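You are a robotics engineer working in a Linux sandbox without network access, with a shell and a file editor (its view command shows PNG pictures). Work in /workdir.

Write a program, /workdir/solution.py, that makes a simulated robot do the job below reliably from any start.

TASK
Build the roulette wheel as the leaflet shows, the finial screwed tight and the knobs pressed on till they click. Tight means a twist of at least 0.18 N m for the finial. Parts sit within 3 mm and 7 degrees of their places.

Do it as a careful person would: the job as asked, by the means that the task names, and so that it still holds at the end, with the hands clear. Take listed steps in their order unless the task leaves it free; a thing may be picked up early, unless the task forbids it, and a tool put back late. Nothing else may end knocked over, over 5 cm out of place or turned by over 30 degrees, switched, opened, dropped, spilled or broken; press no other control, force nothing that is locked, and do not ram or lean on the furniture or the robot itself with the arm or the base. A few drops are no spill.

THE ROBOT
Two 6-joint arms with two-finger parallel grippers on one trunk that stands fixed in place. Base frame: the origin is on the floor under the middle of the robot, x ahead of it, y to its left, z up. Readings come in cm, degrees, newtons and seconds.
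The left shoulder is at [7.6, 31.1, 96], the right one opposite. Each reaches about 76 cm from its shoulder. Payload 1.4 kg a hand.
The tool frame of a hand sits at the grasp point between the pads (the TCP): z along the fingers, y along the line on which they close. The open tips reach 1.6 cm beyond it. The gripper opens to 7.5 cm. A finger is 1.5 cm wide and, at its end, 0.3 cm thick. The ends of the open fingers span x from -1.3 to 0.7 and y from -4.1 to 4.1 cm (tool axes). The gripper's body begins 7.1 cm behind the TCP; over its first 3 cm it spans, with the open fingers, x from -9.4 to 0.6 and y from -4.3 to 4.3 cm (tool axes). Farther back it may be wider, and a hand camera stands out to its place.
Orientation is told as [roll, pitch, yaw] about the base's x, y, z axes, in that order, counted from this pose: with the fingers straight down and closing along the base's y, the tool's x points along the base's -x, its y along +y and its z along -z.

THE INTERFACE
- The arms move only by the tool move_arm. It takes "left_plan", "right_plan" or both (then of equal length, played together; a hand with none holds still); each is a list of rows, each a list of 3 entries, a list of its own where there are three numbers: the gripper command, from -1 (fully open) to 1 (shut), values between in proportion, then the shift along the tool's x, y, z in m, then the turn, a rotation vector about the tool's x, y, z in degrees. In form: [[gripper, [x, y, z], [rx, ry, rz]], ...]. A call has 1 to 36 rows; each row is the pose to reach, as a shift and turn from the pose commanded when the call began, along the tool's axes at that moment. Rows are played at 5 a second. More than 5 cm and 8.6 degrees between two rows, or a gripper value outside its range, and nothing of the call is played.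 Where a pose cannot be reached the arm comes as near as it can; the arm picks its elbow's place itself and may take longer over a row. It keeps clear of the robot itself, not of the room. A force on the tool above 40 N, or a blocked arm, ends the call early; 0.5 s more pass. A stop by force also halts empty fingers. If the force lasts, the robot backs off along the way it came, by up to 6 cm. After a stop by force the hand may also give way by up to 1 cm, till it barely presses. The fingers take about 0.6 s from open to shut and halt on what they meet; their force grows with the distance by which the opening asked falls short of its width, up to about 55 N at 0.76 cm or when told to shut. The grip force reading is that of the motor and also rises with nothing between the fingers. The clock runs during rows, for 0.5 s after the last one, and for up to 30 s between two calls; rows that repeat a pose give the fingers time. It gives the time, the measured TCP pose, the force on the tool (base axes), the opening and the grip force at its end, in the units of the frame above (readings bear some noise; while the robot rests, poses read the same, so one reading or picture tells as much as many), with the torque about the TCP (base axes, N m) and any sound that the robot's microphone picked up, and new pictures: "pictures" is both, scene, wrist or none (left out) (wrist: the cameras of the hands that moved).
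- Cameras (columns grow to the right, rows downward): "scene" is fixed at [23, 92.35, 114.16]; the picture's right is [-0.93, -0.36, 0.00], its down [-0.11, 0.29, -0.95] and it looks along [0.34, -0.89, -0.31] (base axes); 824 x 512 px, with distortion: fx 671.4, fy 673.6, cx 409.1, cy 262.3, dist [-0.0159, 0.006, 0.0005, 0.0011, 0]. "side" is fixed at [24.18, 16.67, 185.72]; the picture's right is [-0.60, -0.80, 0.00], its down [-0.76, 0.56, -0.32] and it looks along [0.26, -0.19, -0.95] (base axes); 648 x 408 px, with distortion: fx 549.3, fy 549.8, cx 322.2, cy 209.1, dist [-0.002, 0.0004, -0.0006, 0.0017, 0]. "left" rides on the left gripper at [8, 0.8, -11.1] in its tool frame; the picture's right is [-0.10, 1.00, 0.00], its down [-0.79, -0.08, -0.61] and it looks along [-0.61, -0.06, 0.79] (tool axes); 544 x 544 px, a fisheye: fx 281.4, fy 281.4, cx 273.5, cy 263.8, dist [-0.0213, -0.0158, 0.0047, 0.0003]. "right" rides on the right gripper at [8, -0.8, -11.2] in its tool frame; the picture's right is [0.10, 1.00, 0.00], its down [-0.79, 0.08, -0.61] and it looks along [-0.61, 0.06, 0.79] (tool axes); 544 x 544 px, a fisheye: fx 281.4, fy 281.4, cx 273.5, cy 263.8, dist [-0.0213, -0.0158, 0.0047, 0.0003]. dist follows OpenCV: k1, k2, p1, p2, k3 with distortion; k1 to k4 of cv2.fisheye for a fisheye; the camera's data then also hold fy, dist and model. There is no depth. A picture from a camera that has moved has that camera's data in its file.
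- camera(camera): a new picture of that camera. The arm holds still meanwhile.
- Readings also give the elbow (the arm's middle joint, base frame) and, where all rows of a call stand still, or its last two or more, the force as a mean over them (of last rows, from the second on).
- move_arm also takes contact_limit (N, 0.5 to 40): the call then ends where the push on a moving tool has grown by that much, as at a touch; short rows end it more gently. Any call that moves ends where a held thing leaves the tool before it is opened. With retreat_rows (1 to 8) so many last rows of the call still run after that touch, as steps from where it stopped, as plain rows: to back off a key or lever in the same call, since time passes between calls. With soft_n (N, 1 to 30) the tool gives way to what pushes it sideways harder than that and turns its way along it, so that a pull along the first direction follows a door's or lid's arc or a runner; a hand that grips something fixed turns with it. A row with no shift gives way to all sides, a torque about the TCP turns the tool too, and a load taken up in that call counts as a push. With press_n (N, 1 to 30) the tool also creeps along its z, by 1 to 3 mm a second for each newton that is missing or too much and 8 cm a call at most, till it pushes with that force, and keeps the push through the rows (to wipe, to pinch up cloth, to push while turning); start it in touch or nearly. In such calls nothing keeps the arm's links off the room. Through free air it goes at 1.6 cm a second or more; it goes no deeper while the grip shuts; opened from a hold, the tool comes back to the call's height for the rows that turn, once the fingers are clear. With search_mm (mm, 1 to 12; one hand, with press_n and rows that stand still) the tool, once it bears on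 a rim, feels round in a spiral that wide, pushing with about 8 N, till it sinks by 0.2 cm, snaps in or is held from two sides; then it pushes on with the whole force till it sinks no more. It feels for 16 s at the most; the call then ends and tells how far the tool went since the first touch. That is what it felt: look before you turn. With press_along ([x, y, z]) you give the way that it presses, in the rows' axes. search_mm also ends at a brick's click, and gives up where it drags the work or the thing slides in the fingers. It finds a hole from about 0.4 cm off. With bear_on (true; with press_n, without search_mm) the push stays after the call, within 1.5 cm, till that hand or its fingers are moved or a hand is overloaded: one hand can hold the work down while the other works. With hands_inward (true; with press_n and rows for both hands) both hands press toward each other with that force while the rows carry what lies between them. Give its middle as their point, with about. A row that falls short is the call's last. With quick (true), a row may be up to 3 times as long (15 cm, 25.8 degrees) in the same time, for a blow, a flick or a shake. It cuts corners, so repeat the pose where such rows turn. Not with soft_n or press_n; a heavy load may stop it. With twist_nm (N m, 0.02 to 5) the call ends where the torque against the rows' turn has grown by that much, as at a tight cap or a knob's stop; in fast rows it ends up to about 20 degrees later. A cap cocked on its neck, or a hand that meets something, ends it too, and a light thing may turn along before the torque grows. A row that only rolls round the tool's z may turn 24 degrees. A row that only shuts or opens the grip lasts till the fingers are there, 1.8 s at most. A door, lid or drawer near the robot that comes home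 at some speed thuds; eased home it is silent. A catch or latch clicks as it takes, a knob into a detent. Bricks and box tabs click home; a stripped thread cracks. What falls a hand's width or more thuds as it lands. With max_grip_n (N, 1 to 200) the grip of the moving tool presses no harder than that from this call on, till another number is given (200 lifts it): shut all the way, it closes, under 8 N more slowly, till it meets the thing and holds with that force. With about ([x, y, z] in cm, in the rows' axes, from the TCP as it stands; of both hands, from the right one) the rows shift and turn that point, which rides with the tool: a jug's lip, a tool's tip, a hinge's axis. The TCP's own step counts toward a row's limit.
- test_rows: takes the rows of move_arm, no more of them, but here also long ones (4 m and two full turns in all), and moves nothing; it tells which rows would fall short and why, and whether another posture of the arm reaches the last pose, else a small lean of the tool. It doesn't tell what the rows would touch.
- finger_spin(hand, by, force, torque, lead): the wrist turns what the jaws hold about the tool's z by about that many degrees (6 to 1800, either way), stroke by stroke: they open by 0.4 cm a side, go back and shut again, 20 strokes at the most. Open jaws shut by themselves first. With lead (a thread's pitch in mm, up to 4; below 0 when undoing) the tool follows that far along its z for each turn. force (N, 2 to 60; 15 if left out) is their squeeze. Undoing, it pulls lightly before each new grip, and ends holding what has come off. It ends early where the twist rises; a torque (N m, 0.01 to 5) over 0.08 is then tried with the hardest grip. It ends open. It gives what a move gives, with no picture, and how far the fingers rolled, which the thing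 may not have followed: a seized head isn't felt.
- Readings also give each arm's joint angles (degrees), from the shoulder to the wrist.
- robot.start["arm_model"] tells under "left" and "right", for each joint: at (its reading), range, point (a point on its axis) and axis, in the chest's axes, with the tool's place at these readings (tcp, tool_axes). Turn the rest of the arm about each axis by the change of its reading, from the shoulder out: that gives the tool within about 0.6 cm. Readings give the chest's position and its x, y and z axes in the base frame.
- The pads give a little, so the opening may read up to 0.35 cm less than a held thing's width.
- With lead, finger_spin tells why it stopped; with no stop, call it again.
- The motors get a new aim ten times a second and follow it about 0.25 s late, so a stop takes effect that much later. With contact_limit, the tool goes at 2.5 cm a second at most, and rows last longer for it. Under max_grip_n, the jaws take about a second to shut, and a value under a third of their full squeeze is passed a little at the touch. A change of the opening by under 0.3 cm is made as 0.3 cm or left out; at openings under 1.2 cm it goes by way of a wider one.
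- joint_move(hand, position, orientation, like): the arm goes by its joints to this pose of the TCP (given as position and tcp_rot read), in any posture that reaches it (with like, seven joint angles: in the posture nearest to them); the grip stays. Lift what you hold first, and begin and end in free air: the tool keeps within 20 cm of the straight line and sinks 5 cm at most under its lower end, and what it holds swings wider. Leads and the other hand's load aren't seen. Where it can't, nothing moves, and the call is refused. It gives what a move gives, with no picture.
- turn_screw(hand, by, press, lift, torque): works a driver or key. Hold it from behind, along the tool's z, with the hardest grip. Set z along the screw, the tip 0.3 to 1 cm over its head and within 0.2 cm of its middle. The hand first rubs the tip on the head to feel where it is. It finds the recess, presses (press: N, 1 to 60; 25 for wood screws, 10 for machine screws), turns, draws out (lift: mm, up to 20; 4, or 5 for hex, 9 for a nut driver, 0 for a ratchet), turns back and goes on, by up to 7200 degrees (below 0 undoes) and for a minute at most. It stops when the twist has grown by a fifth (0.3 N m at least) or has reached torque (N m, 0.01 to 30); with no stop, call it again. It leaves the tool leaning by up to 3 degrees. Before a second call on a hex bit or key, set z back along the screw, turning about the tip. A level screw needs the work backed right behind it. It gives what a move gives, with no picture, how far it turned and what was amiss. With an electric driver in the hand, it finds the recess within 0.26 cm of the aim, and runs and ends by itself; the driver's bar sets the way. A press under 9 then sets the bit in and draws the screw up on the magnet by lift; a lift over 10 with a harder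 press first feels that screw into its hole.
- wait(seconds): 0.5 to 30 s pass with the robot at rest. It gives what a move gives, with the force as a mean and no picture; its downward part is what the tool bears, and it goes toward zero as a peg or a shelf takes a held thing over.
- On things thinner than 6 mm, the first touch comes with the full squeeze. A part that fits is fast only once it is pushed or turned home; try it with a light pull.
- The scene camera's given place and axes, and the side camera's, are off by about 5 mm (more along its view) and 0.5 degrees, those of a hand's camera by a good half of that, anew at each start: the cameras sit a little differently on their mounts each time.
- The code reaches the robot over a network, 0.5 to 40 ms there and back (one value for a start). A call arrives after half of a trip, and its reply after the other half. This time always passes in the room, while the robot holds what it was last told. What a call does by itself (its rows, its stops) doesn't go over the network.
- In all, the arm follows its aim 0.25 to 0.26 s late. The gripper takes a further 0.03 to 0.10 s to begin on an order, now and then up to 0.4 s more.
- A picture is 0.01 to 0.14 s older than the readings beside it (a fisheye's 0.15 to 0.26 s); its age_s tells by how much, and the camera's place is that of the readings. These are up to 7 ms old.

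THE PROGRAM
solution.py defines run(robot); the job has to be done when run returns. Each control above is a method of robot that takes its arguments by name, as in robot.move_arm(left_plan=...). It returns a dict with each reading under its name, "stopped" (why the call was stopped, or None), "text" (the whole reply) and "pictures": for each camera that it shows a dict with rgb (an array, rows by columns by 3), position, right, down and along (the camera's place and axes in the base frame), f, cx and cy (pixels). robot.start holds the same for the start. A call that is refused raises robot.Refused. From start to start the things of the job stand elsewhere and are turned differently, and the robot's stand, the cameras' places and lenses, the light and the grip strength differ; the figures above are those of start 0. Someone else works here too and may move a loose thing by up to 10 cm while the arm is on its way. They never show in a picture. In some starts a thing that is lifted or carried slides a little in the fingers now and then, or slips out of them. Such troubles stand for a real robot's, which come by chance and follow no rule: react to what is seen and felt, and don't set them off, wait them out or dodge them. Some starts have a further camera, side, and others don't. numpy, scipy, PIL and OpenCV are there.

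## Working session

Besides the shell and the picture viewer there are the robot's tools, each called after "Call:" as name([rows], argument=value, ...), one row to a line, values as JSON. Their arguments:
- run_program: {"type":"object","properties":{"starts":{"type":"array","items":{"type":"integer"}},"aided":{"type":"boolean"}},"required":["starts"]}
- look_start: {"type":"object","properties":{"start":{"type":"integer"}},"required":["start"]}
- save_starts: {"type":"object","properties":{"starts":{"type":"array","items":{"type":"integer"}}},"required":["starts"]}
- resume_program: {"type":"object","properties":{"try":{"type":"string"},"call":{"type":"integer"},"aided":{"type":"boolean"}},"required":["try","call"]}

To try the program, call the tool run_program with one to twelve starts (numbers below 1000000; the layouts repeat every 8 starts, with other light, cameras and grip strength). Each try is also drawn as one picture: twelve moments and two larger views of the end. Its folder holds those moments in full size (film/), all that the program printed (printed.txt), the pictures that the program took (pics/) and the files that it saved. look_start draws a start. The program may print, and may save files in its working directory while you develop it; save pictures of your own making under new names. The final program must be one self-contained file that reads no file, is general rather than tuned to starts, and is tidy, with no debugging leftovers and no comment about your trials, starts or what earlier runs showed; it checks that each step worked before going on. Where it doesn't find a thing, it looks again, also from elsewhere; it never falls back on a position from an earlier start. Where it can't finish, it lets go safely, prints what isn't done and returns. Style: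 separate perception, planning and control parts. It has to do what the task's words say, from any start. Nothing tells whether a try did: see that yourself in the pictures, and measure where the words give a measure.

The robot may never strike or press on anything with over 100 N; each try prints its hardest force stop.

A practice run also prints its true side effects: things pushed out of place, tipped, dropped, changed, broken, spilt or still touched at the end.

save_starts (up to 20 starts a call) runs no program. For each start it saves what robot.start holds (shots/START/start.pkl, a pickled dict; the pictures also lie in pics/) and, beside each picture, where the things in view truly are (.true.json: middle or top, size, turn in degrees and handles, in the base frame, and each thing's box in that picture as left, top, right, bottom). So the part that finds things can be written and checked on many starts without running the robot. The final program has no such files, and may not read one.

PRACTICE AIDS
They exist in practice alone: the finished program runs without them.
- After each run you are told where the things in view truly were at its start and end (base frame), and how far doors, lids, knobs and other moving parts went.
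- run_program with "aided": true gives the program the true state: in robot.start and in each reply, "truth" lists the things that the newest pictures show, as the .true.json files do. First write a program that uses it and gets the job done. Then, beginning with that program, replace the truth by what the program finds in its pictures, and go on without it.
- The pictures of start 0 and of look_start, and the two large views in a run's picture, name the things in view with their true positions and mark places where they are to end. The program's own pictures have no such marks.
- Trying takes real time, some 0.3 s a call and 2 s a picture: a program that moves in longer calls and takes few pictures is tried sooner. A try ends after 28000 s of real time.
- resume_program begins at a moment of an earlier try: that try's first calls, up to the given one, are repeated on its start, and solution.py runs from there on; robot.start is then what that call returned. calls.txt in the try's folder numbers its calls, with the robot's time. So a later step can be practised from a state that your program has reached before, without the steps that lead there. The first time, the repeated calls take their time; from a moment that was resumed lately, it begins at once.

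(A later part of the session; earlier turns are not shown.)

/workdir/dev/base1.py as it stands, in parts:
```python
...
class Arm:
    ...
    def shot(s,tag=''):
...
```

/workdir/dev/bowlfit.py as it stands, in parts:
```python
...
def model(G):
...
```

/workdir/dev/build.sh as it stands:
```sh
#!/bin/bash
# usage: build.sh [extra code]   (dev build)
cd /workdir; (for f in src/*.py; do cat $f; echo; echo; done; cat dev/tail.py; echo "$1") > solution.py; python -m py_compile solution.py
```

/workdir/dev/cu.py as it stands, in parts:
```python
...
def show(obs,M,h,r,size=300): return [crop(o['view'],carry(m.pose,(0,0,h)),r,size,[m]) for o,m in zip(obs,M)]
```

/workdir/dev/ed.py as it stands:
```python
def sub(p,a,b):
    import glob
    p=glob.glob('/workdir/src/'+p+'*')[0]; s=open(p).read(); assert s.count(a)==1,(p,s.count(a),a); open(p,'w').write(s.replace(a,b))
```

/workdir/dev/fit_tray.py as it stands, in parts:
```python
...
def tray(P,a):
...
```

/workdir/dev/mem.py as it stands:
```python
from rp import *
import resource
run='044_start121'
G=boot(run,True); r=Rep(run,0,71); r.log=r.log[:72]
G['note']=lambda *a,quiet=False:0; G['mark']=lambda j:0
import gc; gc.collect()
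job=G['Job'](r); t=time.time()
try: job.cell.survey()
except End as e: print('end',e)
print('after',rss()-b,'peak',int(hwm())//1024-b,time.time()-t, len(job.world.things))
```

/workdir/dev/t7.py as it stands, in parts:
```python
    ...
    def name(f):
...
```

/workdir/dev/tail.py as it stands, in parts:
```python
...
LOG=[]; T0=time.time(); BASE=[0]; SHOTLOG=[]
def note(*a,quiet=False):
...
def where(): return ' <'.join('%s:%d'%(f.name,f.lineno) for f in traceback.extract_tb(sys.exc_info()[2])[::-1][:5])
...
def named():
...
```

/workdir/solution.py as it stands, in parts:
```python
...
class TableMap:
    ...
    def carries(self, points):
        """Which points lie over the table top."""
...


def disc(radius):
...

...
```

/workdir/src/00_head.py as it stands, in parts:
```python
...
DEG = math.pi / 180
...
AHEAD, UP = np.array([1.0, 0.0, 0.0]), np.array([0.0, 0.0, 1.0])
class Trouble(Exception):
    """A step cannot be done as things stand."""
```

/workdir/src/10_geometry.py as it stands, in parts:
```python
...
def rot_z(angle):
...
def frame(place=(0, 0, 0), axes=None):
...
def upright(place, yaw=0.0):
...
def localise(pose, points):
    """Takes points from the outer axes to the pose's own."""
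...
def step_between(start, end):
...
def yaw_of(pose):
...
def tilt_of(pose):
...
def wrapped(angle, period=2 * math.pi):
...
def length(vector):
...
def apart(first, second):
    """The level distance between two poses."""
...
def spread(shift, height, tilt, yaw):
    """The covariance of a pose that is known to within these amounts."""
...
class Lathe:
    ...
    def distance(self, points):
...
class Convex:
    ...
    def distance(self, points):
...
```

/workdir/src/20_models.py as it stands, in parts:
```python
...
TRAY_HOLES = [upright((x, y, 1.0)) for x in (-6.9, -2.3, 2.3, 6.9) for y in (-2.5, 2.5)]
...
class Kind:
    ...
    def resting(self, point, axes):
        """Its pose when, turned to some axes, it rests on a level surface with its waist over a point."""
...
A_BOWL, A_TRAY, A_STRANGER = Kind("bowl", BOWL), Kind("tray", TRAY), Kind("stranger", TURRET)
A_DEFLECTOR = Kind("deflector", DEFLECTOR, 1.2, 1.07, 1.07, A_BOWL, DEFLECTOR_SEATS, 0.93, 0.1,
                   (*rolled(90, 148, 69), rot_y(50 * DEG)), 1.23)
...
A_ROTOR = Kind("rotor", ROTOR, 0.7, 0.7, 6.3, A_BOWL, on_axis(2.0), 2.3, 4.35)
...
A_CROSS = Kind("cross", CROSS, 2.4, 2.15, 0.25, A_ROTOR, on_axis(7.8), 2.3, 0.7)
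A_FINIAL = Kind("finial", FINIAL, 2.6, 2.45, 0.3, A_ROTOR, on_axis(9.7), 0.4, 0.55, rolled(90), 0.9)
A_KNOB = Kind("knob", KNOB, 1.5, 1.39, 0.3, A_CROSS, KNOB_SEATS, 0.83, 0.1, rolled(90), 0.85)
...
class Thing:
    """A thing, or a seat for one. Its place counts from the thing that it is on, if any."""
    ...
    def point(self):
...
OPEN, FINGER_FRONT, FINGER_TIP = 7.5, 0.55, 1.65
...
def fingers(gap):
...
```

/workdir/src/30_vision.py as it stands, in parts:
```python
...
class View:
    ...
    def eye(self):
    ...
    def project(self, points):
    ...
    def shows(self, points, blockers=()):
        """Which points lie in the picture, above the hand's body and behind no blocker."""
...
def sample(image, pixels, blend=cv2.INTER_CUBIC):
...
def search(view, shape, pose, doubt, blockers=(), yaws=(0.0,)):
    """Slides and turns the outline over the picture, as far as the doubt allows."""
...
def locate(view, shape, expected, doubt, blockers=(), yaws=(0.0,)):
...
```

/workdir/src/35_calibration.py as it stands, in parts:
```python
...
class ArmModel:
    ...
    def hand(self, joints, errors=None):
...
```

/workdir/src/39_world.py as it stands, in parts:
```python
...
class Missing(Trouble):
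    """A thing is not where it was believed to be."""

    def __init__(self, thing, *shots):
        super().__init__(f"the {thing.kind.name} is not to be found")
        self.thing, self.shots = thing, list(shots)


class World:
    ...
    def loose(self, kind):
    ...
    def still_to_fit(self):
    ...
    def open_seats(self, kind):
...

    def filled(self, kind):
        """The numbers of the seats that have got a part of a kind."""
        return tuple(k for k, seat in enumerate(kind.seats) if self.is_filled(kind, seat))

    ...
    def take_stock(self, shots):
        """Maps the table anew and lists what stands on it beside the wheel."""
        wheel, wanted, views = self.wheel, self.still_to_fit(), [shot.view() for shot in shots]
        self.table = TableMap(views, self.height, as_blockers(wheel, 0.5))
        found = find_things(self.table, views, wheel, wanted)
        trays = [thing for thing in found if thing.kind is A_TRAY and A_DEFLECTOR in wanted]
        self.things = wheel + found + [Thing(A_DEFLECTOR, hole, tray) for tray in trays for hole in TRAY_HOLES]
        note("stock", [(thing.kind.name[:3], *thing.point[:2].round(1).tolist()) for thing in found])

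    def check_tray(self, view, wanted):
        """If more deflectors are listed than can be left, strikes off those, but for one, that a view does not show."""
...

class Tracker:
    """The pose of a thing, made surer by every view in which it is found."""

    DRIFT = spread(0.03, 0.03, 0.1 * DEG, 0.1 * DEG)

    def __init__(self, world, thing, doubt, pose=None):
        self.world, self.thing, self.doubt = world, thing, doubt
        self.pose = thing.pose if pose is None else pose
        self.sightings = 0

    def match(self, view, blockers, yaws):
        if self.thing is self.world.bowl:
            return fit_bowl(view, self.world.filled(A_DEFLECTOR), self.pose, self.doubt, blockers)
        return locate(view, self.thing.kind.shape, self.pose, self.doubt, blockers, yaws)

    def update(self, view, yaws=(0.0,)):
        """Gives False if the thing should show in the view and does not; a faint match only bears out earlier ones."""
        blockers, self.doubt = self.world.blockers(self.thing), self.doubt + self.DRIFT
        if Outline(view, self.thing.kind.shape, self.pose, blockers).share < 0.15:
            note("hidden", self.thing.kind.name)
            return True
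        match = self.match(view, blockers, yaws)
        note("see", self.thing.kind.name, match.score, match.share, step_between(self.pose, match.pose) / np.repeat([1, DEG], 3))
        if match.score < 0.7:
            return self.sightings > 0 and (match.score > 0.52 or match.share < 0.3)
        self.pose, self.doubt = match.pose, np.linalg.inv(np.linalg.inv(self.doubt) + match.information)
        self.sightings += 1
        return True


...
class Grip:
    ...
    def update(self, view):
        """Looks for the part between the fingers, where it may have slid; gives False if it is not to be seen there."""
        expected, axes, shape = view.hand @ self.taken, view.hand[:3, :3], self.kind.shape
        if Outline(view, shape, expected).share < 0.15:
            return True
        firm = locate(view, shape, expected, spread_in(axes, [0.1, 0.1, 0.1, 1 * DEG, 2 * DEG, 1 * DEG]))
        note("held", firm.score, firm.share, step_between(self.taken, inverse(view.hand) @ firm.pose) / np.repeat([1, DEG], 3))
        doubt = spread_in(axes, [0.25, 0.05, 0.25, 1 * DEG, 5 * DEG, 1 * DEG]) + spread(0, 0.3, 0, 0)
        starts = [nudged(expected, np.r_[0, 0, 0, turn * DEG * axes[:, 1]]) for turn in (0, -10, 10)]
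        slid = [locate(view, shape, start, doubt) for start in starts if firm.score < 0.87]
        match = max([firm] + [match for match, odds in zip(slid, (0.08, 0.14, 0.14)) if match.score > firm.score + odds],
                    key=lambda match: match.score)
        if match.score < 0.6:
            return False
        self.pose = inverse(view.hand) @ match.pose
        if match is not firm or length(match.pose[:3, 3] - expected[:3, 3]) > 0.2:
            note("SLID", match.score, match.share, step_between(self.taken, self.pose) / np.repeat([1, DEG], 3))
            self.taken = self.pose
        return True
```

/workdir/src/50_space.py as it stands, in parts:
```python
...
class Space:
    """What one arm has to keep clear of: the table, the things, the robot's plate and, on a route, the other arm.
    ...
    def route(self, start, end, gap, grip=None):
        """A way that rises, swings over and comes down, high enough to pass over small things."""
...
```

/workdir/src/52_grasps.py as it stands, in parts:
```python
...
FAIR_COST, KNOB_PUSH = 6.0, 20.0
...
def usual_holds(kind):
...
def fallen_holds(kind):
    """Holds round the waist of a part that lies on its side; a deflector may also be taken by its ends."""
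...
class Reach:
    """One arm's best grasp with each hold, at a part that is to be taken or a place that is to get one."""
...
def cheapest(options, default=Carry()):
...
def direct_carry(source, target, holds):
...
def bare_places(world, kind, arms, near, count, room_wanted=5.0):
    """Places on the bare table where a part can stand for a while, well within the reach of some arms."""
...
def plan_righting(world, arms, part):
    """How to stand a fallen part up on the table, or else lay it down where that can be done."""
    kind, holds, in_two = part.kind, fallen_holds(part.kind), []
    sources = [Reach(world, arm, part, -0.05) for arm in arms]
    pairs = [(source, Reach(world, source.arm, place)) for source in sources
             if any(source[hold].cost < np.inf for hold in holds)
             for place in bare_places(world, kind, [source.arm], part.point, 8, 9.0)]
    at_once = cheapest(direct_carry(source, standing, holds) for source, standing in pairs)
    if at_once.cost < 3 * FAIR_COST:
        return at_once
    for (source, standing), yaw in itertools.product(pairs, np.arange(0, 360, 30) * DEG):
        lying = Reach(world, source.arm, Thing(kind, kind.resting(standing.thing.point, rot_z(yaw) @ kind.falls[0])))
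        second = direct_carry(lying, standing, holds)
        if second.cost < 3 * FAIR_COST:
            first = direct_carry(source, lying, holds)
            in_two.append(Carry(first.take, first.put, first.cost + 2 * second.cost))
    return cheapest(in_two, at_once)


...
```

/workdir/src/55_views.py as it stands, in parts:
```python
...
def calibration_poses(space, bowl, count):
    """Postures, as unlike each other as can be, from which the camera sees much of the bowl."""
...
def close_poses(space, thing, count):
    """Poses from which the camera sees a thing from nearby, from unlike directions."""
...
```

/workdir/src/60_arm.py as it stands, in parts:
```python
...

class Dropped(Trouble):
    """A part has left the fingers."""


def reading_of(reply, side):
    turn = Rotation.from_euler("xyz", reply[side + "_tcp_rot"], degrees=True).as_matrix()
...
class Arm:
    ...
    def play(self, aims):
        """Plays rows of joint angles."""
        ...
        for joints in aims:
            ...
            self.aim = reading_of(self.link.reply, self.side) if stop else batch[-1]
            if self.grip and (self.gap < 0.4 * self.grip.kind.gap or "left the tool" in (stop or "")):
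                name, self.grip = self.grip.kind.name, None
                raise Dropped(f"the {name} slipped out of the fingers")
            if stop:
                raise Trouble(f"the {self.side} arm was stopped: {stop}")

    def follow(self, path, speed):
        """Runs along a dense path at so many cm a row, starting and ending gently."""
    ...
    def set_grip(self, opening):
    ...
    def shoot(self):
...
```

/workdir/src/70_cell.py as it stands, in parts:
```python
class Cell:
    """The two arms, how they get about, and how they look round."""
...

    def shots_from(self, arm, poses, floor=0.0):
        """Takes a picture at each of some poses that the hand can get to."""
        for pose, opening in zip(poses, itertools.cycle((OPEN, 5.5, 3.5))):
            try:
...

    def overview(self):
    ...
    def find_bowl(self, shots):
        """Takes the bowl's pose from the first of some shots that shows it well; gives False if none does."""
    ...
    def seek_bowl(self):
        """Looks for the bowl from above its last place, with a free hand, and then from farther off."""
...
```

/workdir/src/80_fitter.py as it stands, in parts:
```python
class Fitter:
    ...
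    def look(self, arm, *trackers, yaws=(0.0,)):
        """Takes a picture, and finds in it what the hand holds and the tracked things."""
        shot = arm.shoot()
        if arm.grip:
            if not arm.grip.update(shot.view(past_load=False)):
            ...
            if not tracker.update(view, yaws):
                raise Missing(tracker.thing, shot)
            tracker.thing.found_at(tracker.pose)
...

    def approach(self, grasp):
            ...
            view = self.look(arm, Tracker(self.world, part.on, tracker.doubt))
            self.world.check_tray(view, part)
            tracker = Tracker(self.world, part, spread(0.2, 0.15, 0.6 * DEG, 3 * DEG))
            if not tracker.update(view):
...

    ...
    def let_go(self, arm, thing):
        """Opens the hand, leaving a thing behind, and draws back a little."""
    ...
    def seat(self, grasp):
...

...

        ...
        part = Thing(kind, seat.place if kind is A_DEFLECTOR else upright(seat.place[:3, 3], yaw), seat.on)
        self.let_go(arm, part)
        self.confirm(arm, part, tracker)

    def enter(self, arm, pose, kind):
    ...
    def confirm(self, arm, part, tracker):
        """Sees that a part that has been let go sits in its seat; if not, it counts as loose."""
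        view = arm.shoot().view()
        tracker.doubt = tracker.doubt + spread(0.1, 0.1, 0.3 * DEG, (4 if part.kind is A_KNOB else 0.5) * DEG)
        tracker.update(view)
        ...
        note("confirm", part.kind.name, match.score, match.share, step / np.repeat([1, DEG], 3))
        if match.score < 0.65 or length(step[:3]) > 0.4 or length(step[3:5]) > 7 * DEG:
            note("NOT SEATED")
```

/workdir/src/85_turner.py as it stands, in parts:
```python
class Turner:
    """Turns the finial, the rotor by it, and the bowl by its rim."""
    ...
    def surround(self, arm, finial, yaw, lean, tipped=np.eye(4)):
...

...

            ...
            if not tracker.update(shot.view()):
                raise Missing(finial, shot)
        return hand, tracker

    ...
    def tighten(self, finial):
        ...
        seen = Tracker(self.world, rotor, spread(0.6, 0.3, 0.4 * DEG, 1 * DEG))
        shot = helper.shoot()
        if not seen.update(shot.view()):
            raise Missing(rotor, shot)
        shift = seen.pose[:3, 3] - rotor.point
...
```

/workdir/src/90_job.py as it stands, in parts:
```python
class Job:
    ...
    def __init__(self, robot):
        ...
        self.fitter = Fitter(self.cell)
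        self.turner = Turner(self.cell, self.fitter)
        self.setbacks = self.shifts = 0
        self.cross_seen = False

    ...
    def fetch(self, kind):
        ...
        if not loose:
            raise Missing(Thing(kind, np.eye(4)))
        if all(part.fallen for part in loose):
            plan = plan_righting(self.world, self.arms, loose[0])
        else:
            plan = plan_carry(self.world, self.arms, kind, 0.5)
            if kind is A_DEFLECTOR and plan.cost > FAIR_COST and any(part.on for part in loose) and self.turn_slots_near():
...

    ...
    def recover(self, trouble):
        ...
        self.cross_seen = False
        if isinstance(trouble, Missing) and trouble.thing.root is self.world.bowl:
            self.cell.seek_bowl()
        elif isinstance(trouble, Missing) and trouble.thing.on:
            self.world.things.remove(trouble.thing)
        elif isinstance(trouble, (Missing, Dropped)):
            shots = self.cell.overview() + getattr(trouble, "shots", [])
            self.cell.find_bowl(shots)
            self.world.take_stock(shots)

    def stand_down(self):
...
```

View /workdir/m1.png

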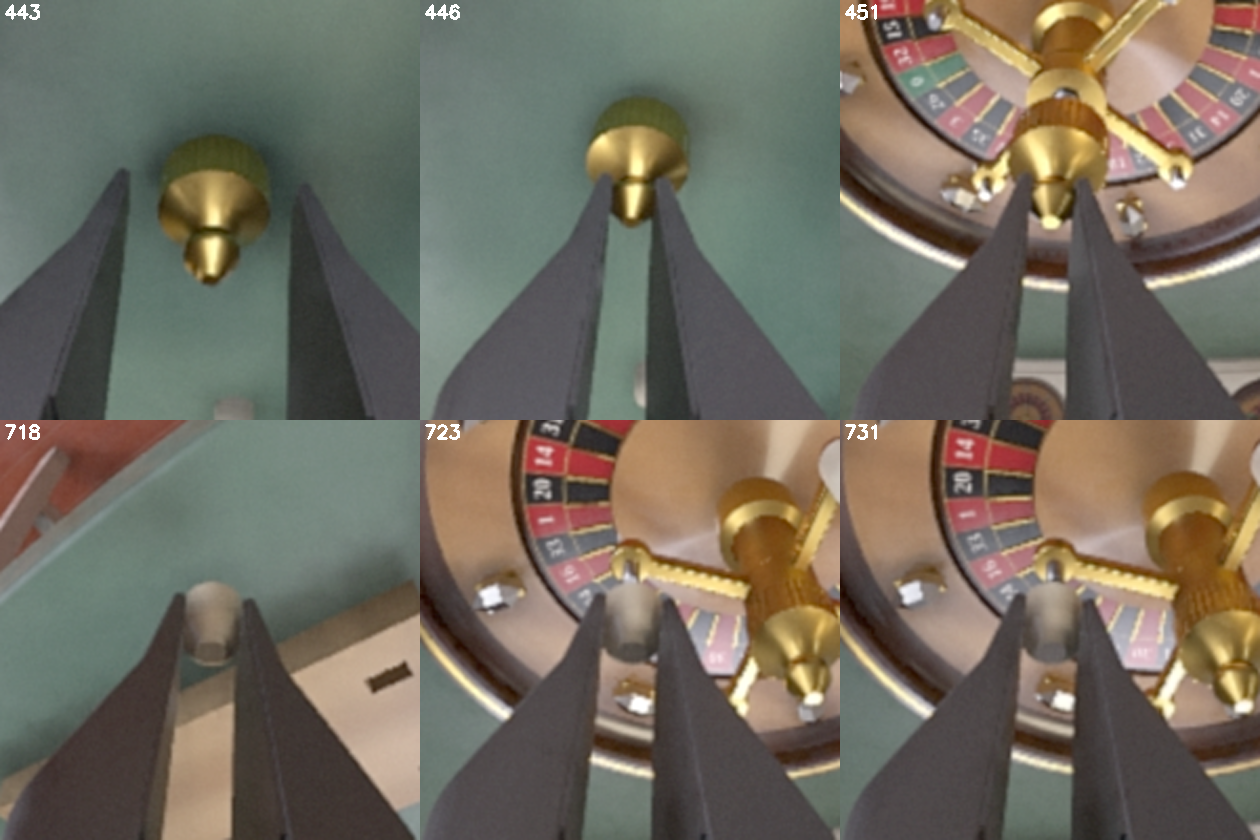

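```bash
cd /workdir; cat > src/40_strays.py <<'E'
# ---- parts that have gone astray -------------------------------------------------------

class Ground:
    """The surfaces round a point on which a part may have come to lie: table, bowl, rotor and tray."""

    PACE, REACH = 0.25, 17.0

    def __init__(self, world, centre):
        self.world, steps = world, np.arange(-self.REACH, self.REACH, self.PACE)
        self.points = np.dstack([*np.meshgrid(centre[0] + steps, centre[1] + steps),
                                 np.full((len(steps),) * 2, world.height)])
        self.supports = [thing for thing in world.things if thing.kind in (A_BOWL, A_ROTOR, A_TRAY)]
        self.owners = np.full(self.points.shape[:2], -1)
        for (number, thing), level in itertools.product(enumerate(self.supports), np.arange(0.05, 6, 0.1)):
            inside = thing.kind.shape.distance(localise(thing.pose, self.points) * (1, 1, 0) + level * UP) <= 0
            inside &= thing.point[2] + level > self.points[..., 2]
            self.points[inside, 2], self.owners[inside] = thing.point[2] + level + 0.05, number

    def _layer(self, view):
        """From 0 to 1, how unlike its surface each point looks in a view; NaN where it does not show."""
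        known = [thing for thing in self.world.things if thing.kind is not A_STRANGER]
        blockers = [(thing.kind.shape, thing.pose, 0.1 if thing in self.supports else 0.35) for thing in known]
        seen = view.shows(self.points.reshape(-1, 3) + 0.25 * UP, blockers).reshape(self.owners.shape)
        pixels = view.project(self.points)
        odd, hues = (sample(image, pixels, cv2.INTER_LINEAR) for image in (view.oddness, view.hues()))
        for number, thing in enumerate(self.supports):
            own = seen & (self.owners == number)
            radii = np.linalg.norm((self.points[own] - thing.point)[:, :2], axis=1) * (thing.kind is not A_TRAY)
            odd[own] = unlike_the_rest(hues[own], self.points[own], radii)
        return np.where(seen & ((self.owners >= 0) | self.world.table.carries(self.points)), odd, np.nan)

    def spots(self, views):
        """The points at which the views agree that something unknown lies, the most marked first."""
        layers = np.array([self._layer(view) for view in views]).reshape(-1, *self.owners.shape)
        self.odd = odd = np.nansum(layers, axis=0) / (np.isfinite(layers).sum(axis=0) + 0.7)
        marked = cv2.GaussianBlur(odd, (0, 0), 0.5 / self.PACE) - cv2.GaussianBlur(odd, (0, 0), 3 / self.PACE)
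        peaks = (marked >= cv2.dilate(marked, disc(2 / self.PACE))) & (marked > 0.15)
        note("marks", np.c_[self.points[peaks], marked[peaks]][np.argsort(-marked[peaks])][:5].round(2).tolist())
        return self.points[peaks][np.argsort(-marked[peaks])]


def unlike_the_rest(hues, points, radii):
    """From 0 to 1, how rare the hue of each point of a round surface is elsewhere at about its radius."""
    far, rings = np.zeros(len(hues)), np.round(radii * 2) / 2
    for ring in np.unique(rings):
        own, pool = rings == ring, np.flatnonzero(np.abs(radii - ring) < 0.6)
        pool = pool[::1 + len(pool) // 300]
        misfits = np.square((hues[own, None] - hues[pool]) / (0.1, 0.1, 0.35)).sum(axis=2)
        misfits[np.linalg.norm(points[own, None] - points[pool], axis=2) < 2.5] = np.inf
        far[own] = np.nan_to_num(np.sort(misfits, axis=1)[:, len(pool) // 30], posinf=0)
    return far ** 2 / (1 + far ** 2)


def fit_in_views(world, views, thing, doubt):
    """Fits a thing to several views at once; gives its pose and how well the views bear that out."""
    tracker = Tracker(world, thing, doubt)
    for view in views * 2:
        tracker.update(view, quiet=True)
    matches = [locate(view, thing.kind.shape, tracker.pose, spread(0.15, 0.1, DEG, DEG), world.blockers(thing))
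               for view in views]
    shares = [match.share + 1e-6 for match in matches]
    return tracker.pose, np.average([match.score for match in matches], weights=shares) * min(1, 2.5 * max(shares))


def is_at_home(world, views, home):
    """Whether some views show a part sitting in a seat or in a hole of the tray."""
    pose, score = fit_in_views(world, views, home, spread(0.3, 0.2, 3 * DEG, 3 * DEG))
    step = step_between(home.pose, pose)
    note("home", home.kind.name, score, step / np.repeat([1, DEG], 3))
    return score > 0.72 and length(step[:2]) < 0.6 and abs(step[2]) < 0.4 and tilt_of(pose) < 7 * DEG


def fit_stray(world, views, kind, spot):
    """A part of a kind, standing or lying near a spot as best explains some views; None if it is not there."""
    doubt, fits = spread(0.5, 0.2, 6 * DEG, 8 * DEG), []
    blockers = world.blockers(Thing(kind, frame(spot)))
    for axes in (np.eye(3), *kind.falls):
        poses = [kind.resting(spot, rot_z(yaw * DEG) @ axes) for yaw in range(0, 360, 15)]
        poses.sort(key=lambda pose: -sum(search(view, kind.shape, pose, doubt, blockers).score for view in views))
        fits += [fit_in_views(world, views, Thing(kind, pose), doubt) for pose in poses[:4]]
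    pose, score = max(fits, key=lambda fit: fit[1])
    note("stray", kind.name, spot, pose[:3, 3], pose[:3, 2], np.array([fit[1] for fit in fits]))
    if score < 0.7:
        return None
    return Thing(kind, pose if tilt_of(pose) > 7 * DEG else upright(pose[:3, 3], yaw_of(pose)))
E
cat > src/75_seeker.py <<'E'
class Seeker:
    """Finds a part that has fallen or been moved, however it lies, and lists it again."""

    def __init__(self, cell):
        self.cell, self.world = cell, cell.world

    def views(self, point, poses_for, floor=0.0):
        """Views from the poses that a function gives for an arm's space; the nearer arm is asked first."""
        views = []
        for arm in sorted(self.cell.arms, key=lambda arm: length(point - arm.model.base)):
            if len(views) < 2:
                poses = poses_for(Space(self.world, arm, floor=floor))
                views += [shot.view() for shot in self.cell.shots_from(arm, poses, floor, openings=[OPEN])]
        return views

    def close_views(self, thing):
        return self.views(thing.point, lambda space: close_poses(space, thing, 3))

    def examine(self, kind, spot):
        """Looks closely at a spot; gives True if the part is there."""
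        world = self.world
        homes = [home for home in world.homes(kind) if apart(home.pose, frame(spot)) < 1.5]
        guess = homes[0] if homes else Thing(kind, frame(spot))
        views = self.close_views(guess)
        if not views:
            return False
        if homes and is_at_home(world, views, guess):
            part = Thing(kind, guess.pose) if kind is A_KNOB else guess
        else:
            part = fit_stray(world, views, kind, spot)
        if part:
            world.things = [part] + [thing for thing in world.things
                                     if thing.kind is not A_STRANGER or apart(thing.pose, part.pose) > 3]
        return part is not None

    def search_round(self, kind, point):
        """Looks first in a seat that is close to a point, and then at whatever stands out round about."""
        spots = [home.point for home in self.world.homes(kind) if apart(home.pose, frame(point)) < 2]
        if any(self.examine(kind, spot) for spot in spots):
            return True
        middle = frame((max(point[0], 28), point[1], self.world.height))
        views = self.views(point, lambda space: calibration_poses(space, middle, 4), floor=6)
        ground = Ground(self.world, point)
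        spots = ground.spots(views)[:3]
        keep_dev(self.world, views, point, kind)
        return any(self.examine(kind, spot) for spot in spots)

    def take_stock(self):
        shots = self.cell.overview()
        self.cell.find_bowl(shots)
        self.world.take_stock(shots)

    def find(self, kind, point):
        """Seeks a part round the point where it was last, then all over the table, and then in the bowl."""
        world = self.world
        if kind in (A_TRAY, A_ROTOR, A_CROSS):
            self.take_stock()
            if world.loose(kind) or kind is A_TRAY:
                return
        if self.search_round(kind, point):
            return
        self.take_stock()
        if len(world.loose(kind)) >= world.still_to_fit().count(kind):
            return
        if any(self.examine(kind, stranger.point) for stranger in world.loose(A_STRANGER)):
            return
        if not any(self.search_round(kind, thing.point) for thing in [world.bowl] + world.loose(A_TRAY)):
            raise Trouble(f"the {kind.name} is nowhere to be seen")
E
python - <<'E'
exec(open('/workdir/dev/ed.py').read())
sub('39','''    def filled(self, kind):''','''    def empty_holes(self):
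        """The holes of the tray that have no deflector."""
        return [Thing(A_DEFLECTOR, hole, tray) for tray in self.loose(A_TRAY) for hole in TRAY_HOLES
                if all(part.on is not tray or apart(part.place, hole) > 1 for part in self.loose(A_DEFLECTOR))]

    def homes(self, kind):
        return self.open_seats(kind) + (self.empty_holes() if kind is A_DEFLECTOR else [])

    def filled(self, kind):''')
s=open('/workdir/src/39_world.py').read()
a=s.index('        trays = [thing for thing in found if'); b=s.index('class Tracker')
s=s[:a]+'''        trays = [thing for thing in found if thing.kind is A_TRAY]
        holes = [part.place for part in self.loose(A_DEFLECTOR) if part.on] if self.loose(A_TRAY) else TRAY_HOLES
        for old, new in zip(self.loose(A_TRAY), trays):
            new.place = upright(new.point, yaw_of(old.pose) + wrapped(yaw_of(new.pose) - yaw_of(old.pose), math.pi))
        self.things = wheel + found + [Thing(A_DEFLECTOR, hole, tray) for tray in trays for hole in holes
                                       if A_DEFLECTOR in wanted]
        note("stock", [(thing.kind.name[:3], *thing.point[:2].round(1).tolist()) for thing in found])


'''+s[b:]
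open('/workdir/src/39_world.py','w').write(s)
sub('39','''    def __init__(self, thing, *shots):
        super().__init__(f"the {thing.kind.name} is not to be found")
        self.thing, self.shots = thing, list(shots)''','''    def __init__(self, thing, how="is not where it was"):
        super().__init__(f"the {thing.kind.name} {how}")
        self.thing = thing''')
sub('39','def update(self, view, yaws=(0.0,)):','def update(self, view, yaws=(0.0,), quiet=False):')
sub('39','note("hidden", self.thing.kind.name)','note("hidden", self.thing.kind.name, quiet=quiet)')
sub('39','step_between(self.pose, match.pose) / np.repeat([1, DEG], 3))','step_between(self.pose, match.pose) / np.repeat([1, DEG], 3), quiet=quiet)')
sub('39','if firm.score < 0.87]','if firm.score < 0.8]')
sub('39','(0.08, 0.14, 0.14)','(0.12, 0.16, 0.16)')
sub('60','''class Dropped(Trouble):
    """A part has left the fingers."""


''','')
sub('60','''            if self.grip and (self.gap < 0.4 * self.grip.kind.gap or "left the tool" in (stop or "")):
                name, self.grip = self.grip.kind.name, None
                raise Dropped(f"the {name} slipped out of the fingers")
''','''            if self.grip and (self.gap < 0.25 or "left the tool" in (stop or "")):
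                part, self.grip = Thing(self.grip.kind, self.hand @ self.grip.pose), None
                raise Missing(part, "slipped out of the fingers")
''')
sub('70','''    def shots_from(self, arm, poses, floor=0.0):''','''    def shots_from(self, arm, poses, floor=0.0, openings=(OPEN, 5.5, 3.5)):''')
sub('70','itertools.cycle((OPEN, 5.5, 3.5))','itertools.cycle(openings)')
sub('80','raise Missing(tracker.thing, shot)','raise Missing(tracker.thing)')
sub('80','''            self.world.check_tray(view, part)
''','')
sub('85','raise Missing(finial, shot)','raise Missing(finial)')
sub('85','''            shot = arm.shoot()
            if not tracker.update(shot.view()):''','''            if not tracker.update(arm.shoot().view()):''')
sub('85','''        shot = helper.shoot()
        if not seen.update(shot.view()):
            raise Missing(rotor, shot)''','''        if not seen.update(helper.shoot().view()):
            raise Missing(rotor)''')
sub('80','''        """Sees that a part that has been let go sits in its seat; if not, it counts as loose."""''','''        """Sees that a part that has been let go sits in its seat; if that is in doubt, it has to be sought."""''')
sub('80','''        if match.score < 0.65 or length(step[:3]) > 0.4 or length(step[3:5]) > 7 * DEG:
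            note("NOT SEATED")
''','''        if match.score < 0.65 or length(step[:3]) > 0.5 or length(step[3:5]) > 7 * DEG:
            self.world.things.remove(part)
            raise Missing(Thing(part.kind, part.pose), "does not seem to sit in its seat")
''')
sub('80','''        self.let_go(arm, part)
        self.confirm(arm, part, tracker)''','''        self.let_go(arm, part)
        if kind is not A_KNOB:
            self.confirm(arm, part, tracker)''')
sub('80','spread(0.1, 0.1, 0.3 * DEG, (4 if part.kind is A_KNOB else 0.5) * DEG)','spread(0.1, 0.1, 0.3 * DEG, 0.5 * DEG)')
sub('90','''        self.turner = Turner(self.cell, self.fitter)
''','''        self.turner, self.seeker = Turner(self.cell, self.fitter), Seeker(self.cell)
''')
sub('90','''            raise Missing(Thing(kind, np.eye(4)))
        if all(part.fallen for part in loose):
            plan = plan_righting(self.world, self.arms, loose[0])
        else:
''','''            raise Missing(Thing(kind, self.world.bowl.pose), "has not been seen")
        plan = cheapest(plan_righting(self.world, self.arms, part) for part in loose if part.fallen)
        if not plan.take:
''')
sub('90','''        if isinstance(trouble, Missing) and trouble.thing.root is self.world.bowl:
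            self.cell.seek_bowl()
        elif isinstance(trouble, Missing) and trouble.thing.on:
            self.world.things.remove(trouble.thing)
        elif isinstance(trouble, (Missing, Dropped)):
            shots = self.cell.overview() + getattr(trouble, "shots", [])
            self.cell.find_bowl(shots)
            self.world.take_stock(shots)
''','''        if not isinstance(trouble, Missing):
            return
        thing = trouble.thing
        if thing.root is self.world.bowl:
            self.cell.seek_bowl()
        elif thing.kind is A_TRAY:
            self.seeker.take_stock()
        else:
            self.world.things = [other for other in self.world.things if other is not thing]
            self.seeker.find(thing.kind, thing.point)
''')
sub('75','''        if kind in (A_TRAY, A_ROTOR, A_CROSS):
            self.take_stock()
            if world.loose(kind) or kind is A_TRAY:
                return
''','''        if kind in (A_ROTOR, A_CROSS) and apart(frame(point), world.bowl.pose) > 15:
            self.take_stock()
            if world.loose(kind):
                return
''')
sub('52','''    """How to stand a fallen part up on the table, or else lay it down where that can be done."""
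    kind, holds, in_two = part.kind, fallen_holds(part.kind), []
    sources = [Reach(world, arm, part, -0.05) for arm in arms]
    pairs = [(source, Reach(world, source.arm, place)) for source in sources
             if any(source[hold].cost < np.inf for hold in holds)
             for place in bare_places(world, kind, [source.arm], part.point, 8, 9.0)]
    at_once = cheapest(direct_carry(source, standing, holds) for source, standing in pairs)
    if at_once.cost < 3 * FAIR_COST:
        return at_once
    for (source, standing), yaw in itertools.product(pairs, np.arange(0, 360, 30) * DEG):
        lying = Reach(world, source.arm, Thing(kind, kind.resting(standing.thing.point, rot_z(yaw) @ kind.falls[0])))
        second = direct_carry(lying, standing, holds)
        if second.cost < 3 * FAIR_COST:
            first = direct_carry(source, lying, holds)
''','''    """How to stand a fallen part up in the tray or on the table, or else lay it down where that can be done."""
    kind, in_two = part.kind, []
    holds = fallen_holds(kind) if tilt_of(part.pose) > 40 * DEG else usual_holds(kind)
    sources = [Reach(world, arm, part, -0.05) for arm in arms]
    sources = [source for source in sources if any(source[hold].cost < np.inf for hold in holds)]
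    holes = [(source, Reach(world, source.arm, hole, 0.2)) for source in sources for hole in world.empty_holes()
             if kind is A_DEFLECTOR]
    pairs = [(source, Reach(world, source.arm, place)) for source in sources
             for place in bare_places(world, kind, [source.arm], part.point, 8, 9.0)]
    for group in (holes, pairs):
        at_once = cheapest(direct_carry(source, standing, holds) for source, standing in group)
        if at_once.cost < 3 * FAIR_COST:
            return at_once
    for (source, standing), fall, yaw in itertools.product(pairs, kind.falls[:1], np.arange(0, 360, 30) * DEG):
        lying = Reach(world, source.arm, Thing(kind, kind.resting(standing.thing.point, rot_z(yaw) @ fall)))
        second = direct_carry(lying, standing, fallen_holds(kind))
        if second.cost < 3 * FAIR_COST:
            first = direct_carry(source, lying, holds)
''')
E
cat >> dev/tail.py <<'E'
def keep_dev(world,views,point,kind):
    N=named()
    class Pick(pickle.Pickler):
        def persistent_id(s,o): return N.get(id(o))
    V=[copy.copy(v) for v in views]
    for v in V:
        for k in ('tones','edge_maps','oddness'): v.__dict__.pop(k,None)
    T=world.table; keep=T.points; T.points=None
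    with open('seek_%d.pkl'%(BASE[0]+len(LOG)),'wb') as f: Pick(f).dump((world,V,point,kind))
    T.points=keep
def drops(plan):
    """plan: {kind name: [fraction of the carry, or None, for each carry of that kind]}"""
    real=Cell.travel; done=[]
    def travel(self,arm,pose,floor=0.0):
        g=arm.grip
        if g and not any(g is d for d in done) and not g.home.fallen and plan.get(g.kind.name):
            done.append(g); f=plan[g.kind.name].pop(0)
            if f is not None:
                path=Space(self.world,arm,floor=floor,margin=0.3).route(arm.hand,pose,arm.gap,g)
                d=np.cumsum([length(b[:3,3]-a[:3,3]) for a,b in zip([arm.hand]+path,path)]); k=max(1,int(np.searchsorted(d,f*d[-1])))
                arm.follow(path[:k],3.0); note('DROP',g.kind.name,f,(arm.hand@g.pose)[:3,3])
                arm.opening=arm.gap+0.8; arm.grip=None; arm.follow(path[k:k+3] or path[-1:],3.0); arm.set_grip(0)
                raise Missing(Thing(g.kind,arm.hand@g.pose),'was dropped on purpose')
        return real(self,arm,pose,floor)
    Cell.travel=travel
E
sed -i 's/^        if not views:\n//' src/75_seeker.py; python - <<'E'
exec(open('/workdir/dev/ed.py').read())
sub('75','''        if not views:
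            return False
''','''        if not views:
            return False
        keep_dev(world, views, spot, kind)
''')
E
grep -n "Dropped\|\.shots\b" src/*.py
```

```text
(no output)
```

```bash
cd /workdir; python - <<'E'
exec(open('/workdir/dev/ed.py').read())
sub('40','''    return score > 0.72 and length(step[:2]) < 0.6 and abs(step[2]) < 0.4 and tilt_of(pose) < 7 * DEG''','''    play = 1.8 if home.kind is A_FINIAL else 1.0
    return score > 0.72 and length(step[:2]) < 0.6 and abs(step[2]) < 0.4 * play and tilt_of(pose) < 7 * DEG * play''')
E
cat > dev/extra1.py <<'E'
MORE=14
PLANS={2:{'deflector':[0.5,None,0.1,None,0.7,None,0.85]},
 4:{'deflector':[0.35,None,0.7,None,0.93,None,0.55]},
 0:{'deflector':[0.8,None,0.25,None,0.6]},
 1:{'bearing':[0.5,0.9],'turret':[0.4],'knob':[0.4]},
 3:{'bearing':[0.8],'turret':[0.85],'finial':[0.4],'knob':[0.85]},
 5:{'rotor':[0.3],'cross':[0.35],'finial':[0.85],'knob':[0.3,None,0.7]}}
drops(PLANS.get(int(os.getcwd().split('start')[-1])%8,{}) if 'runs/' in os.getcwd() else {})
E
dev/build.sh "$(cat dev/extra1.py)"; cd dev; python mem.py
```

```text
base 124
after 42 peak 175 17.477303981781006 20
```

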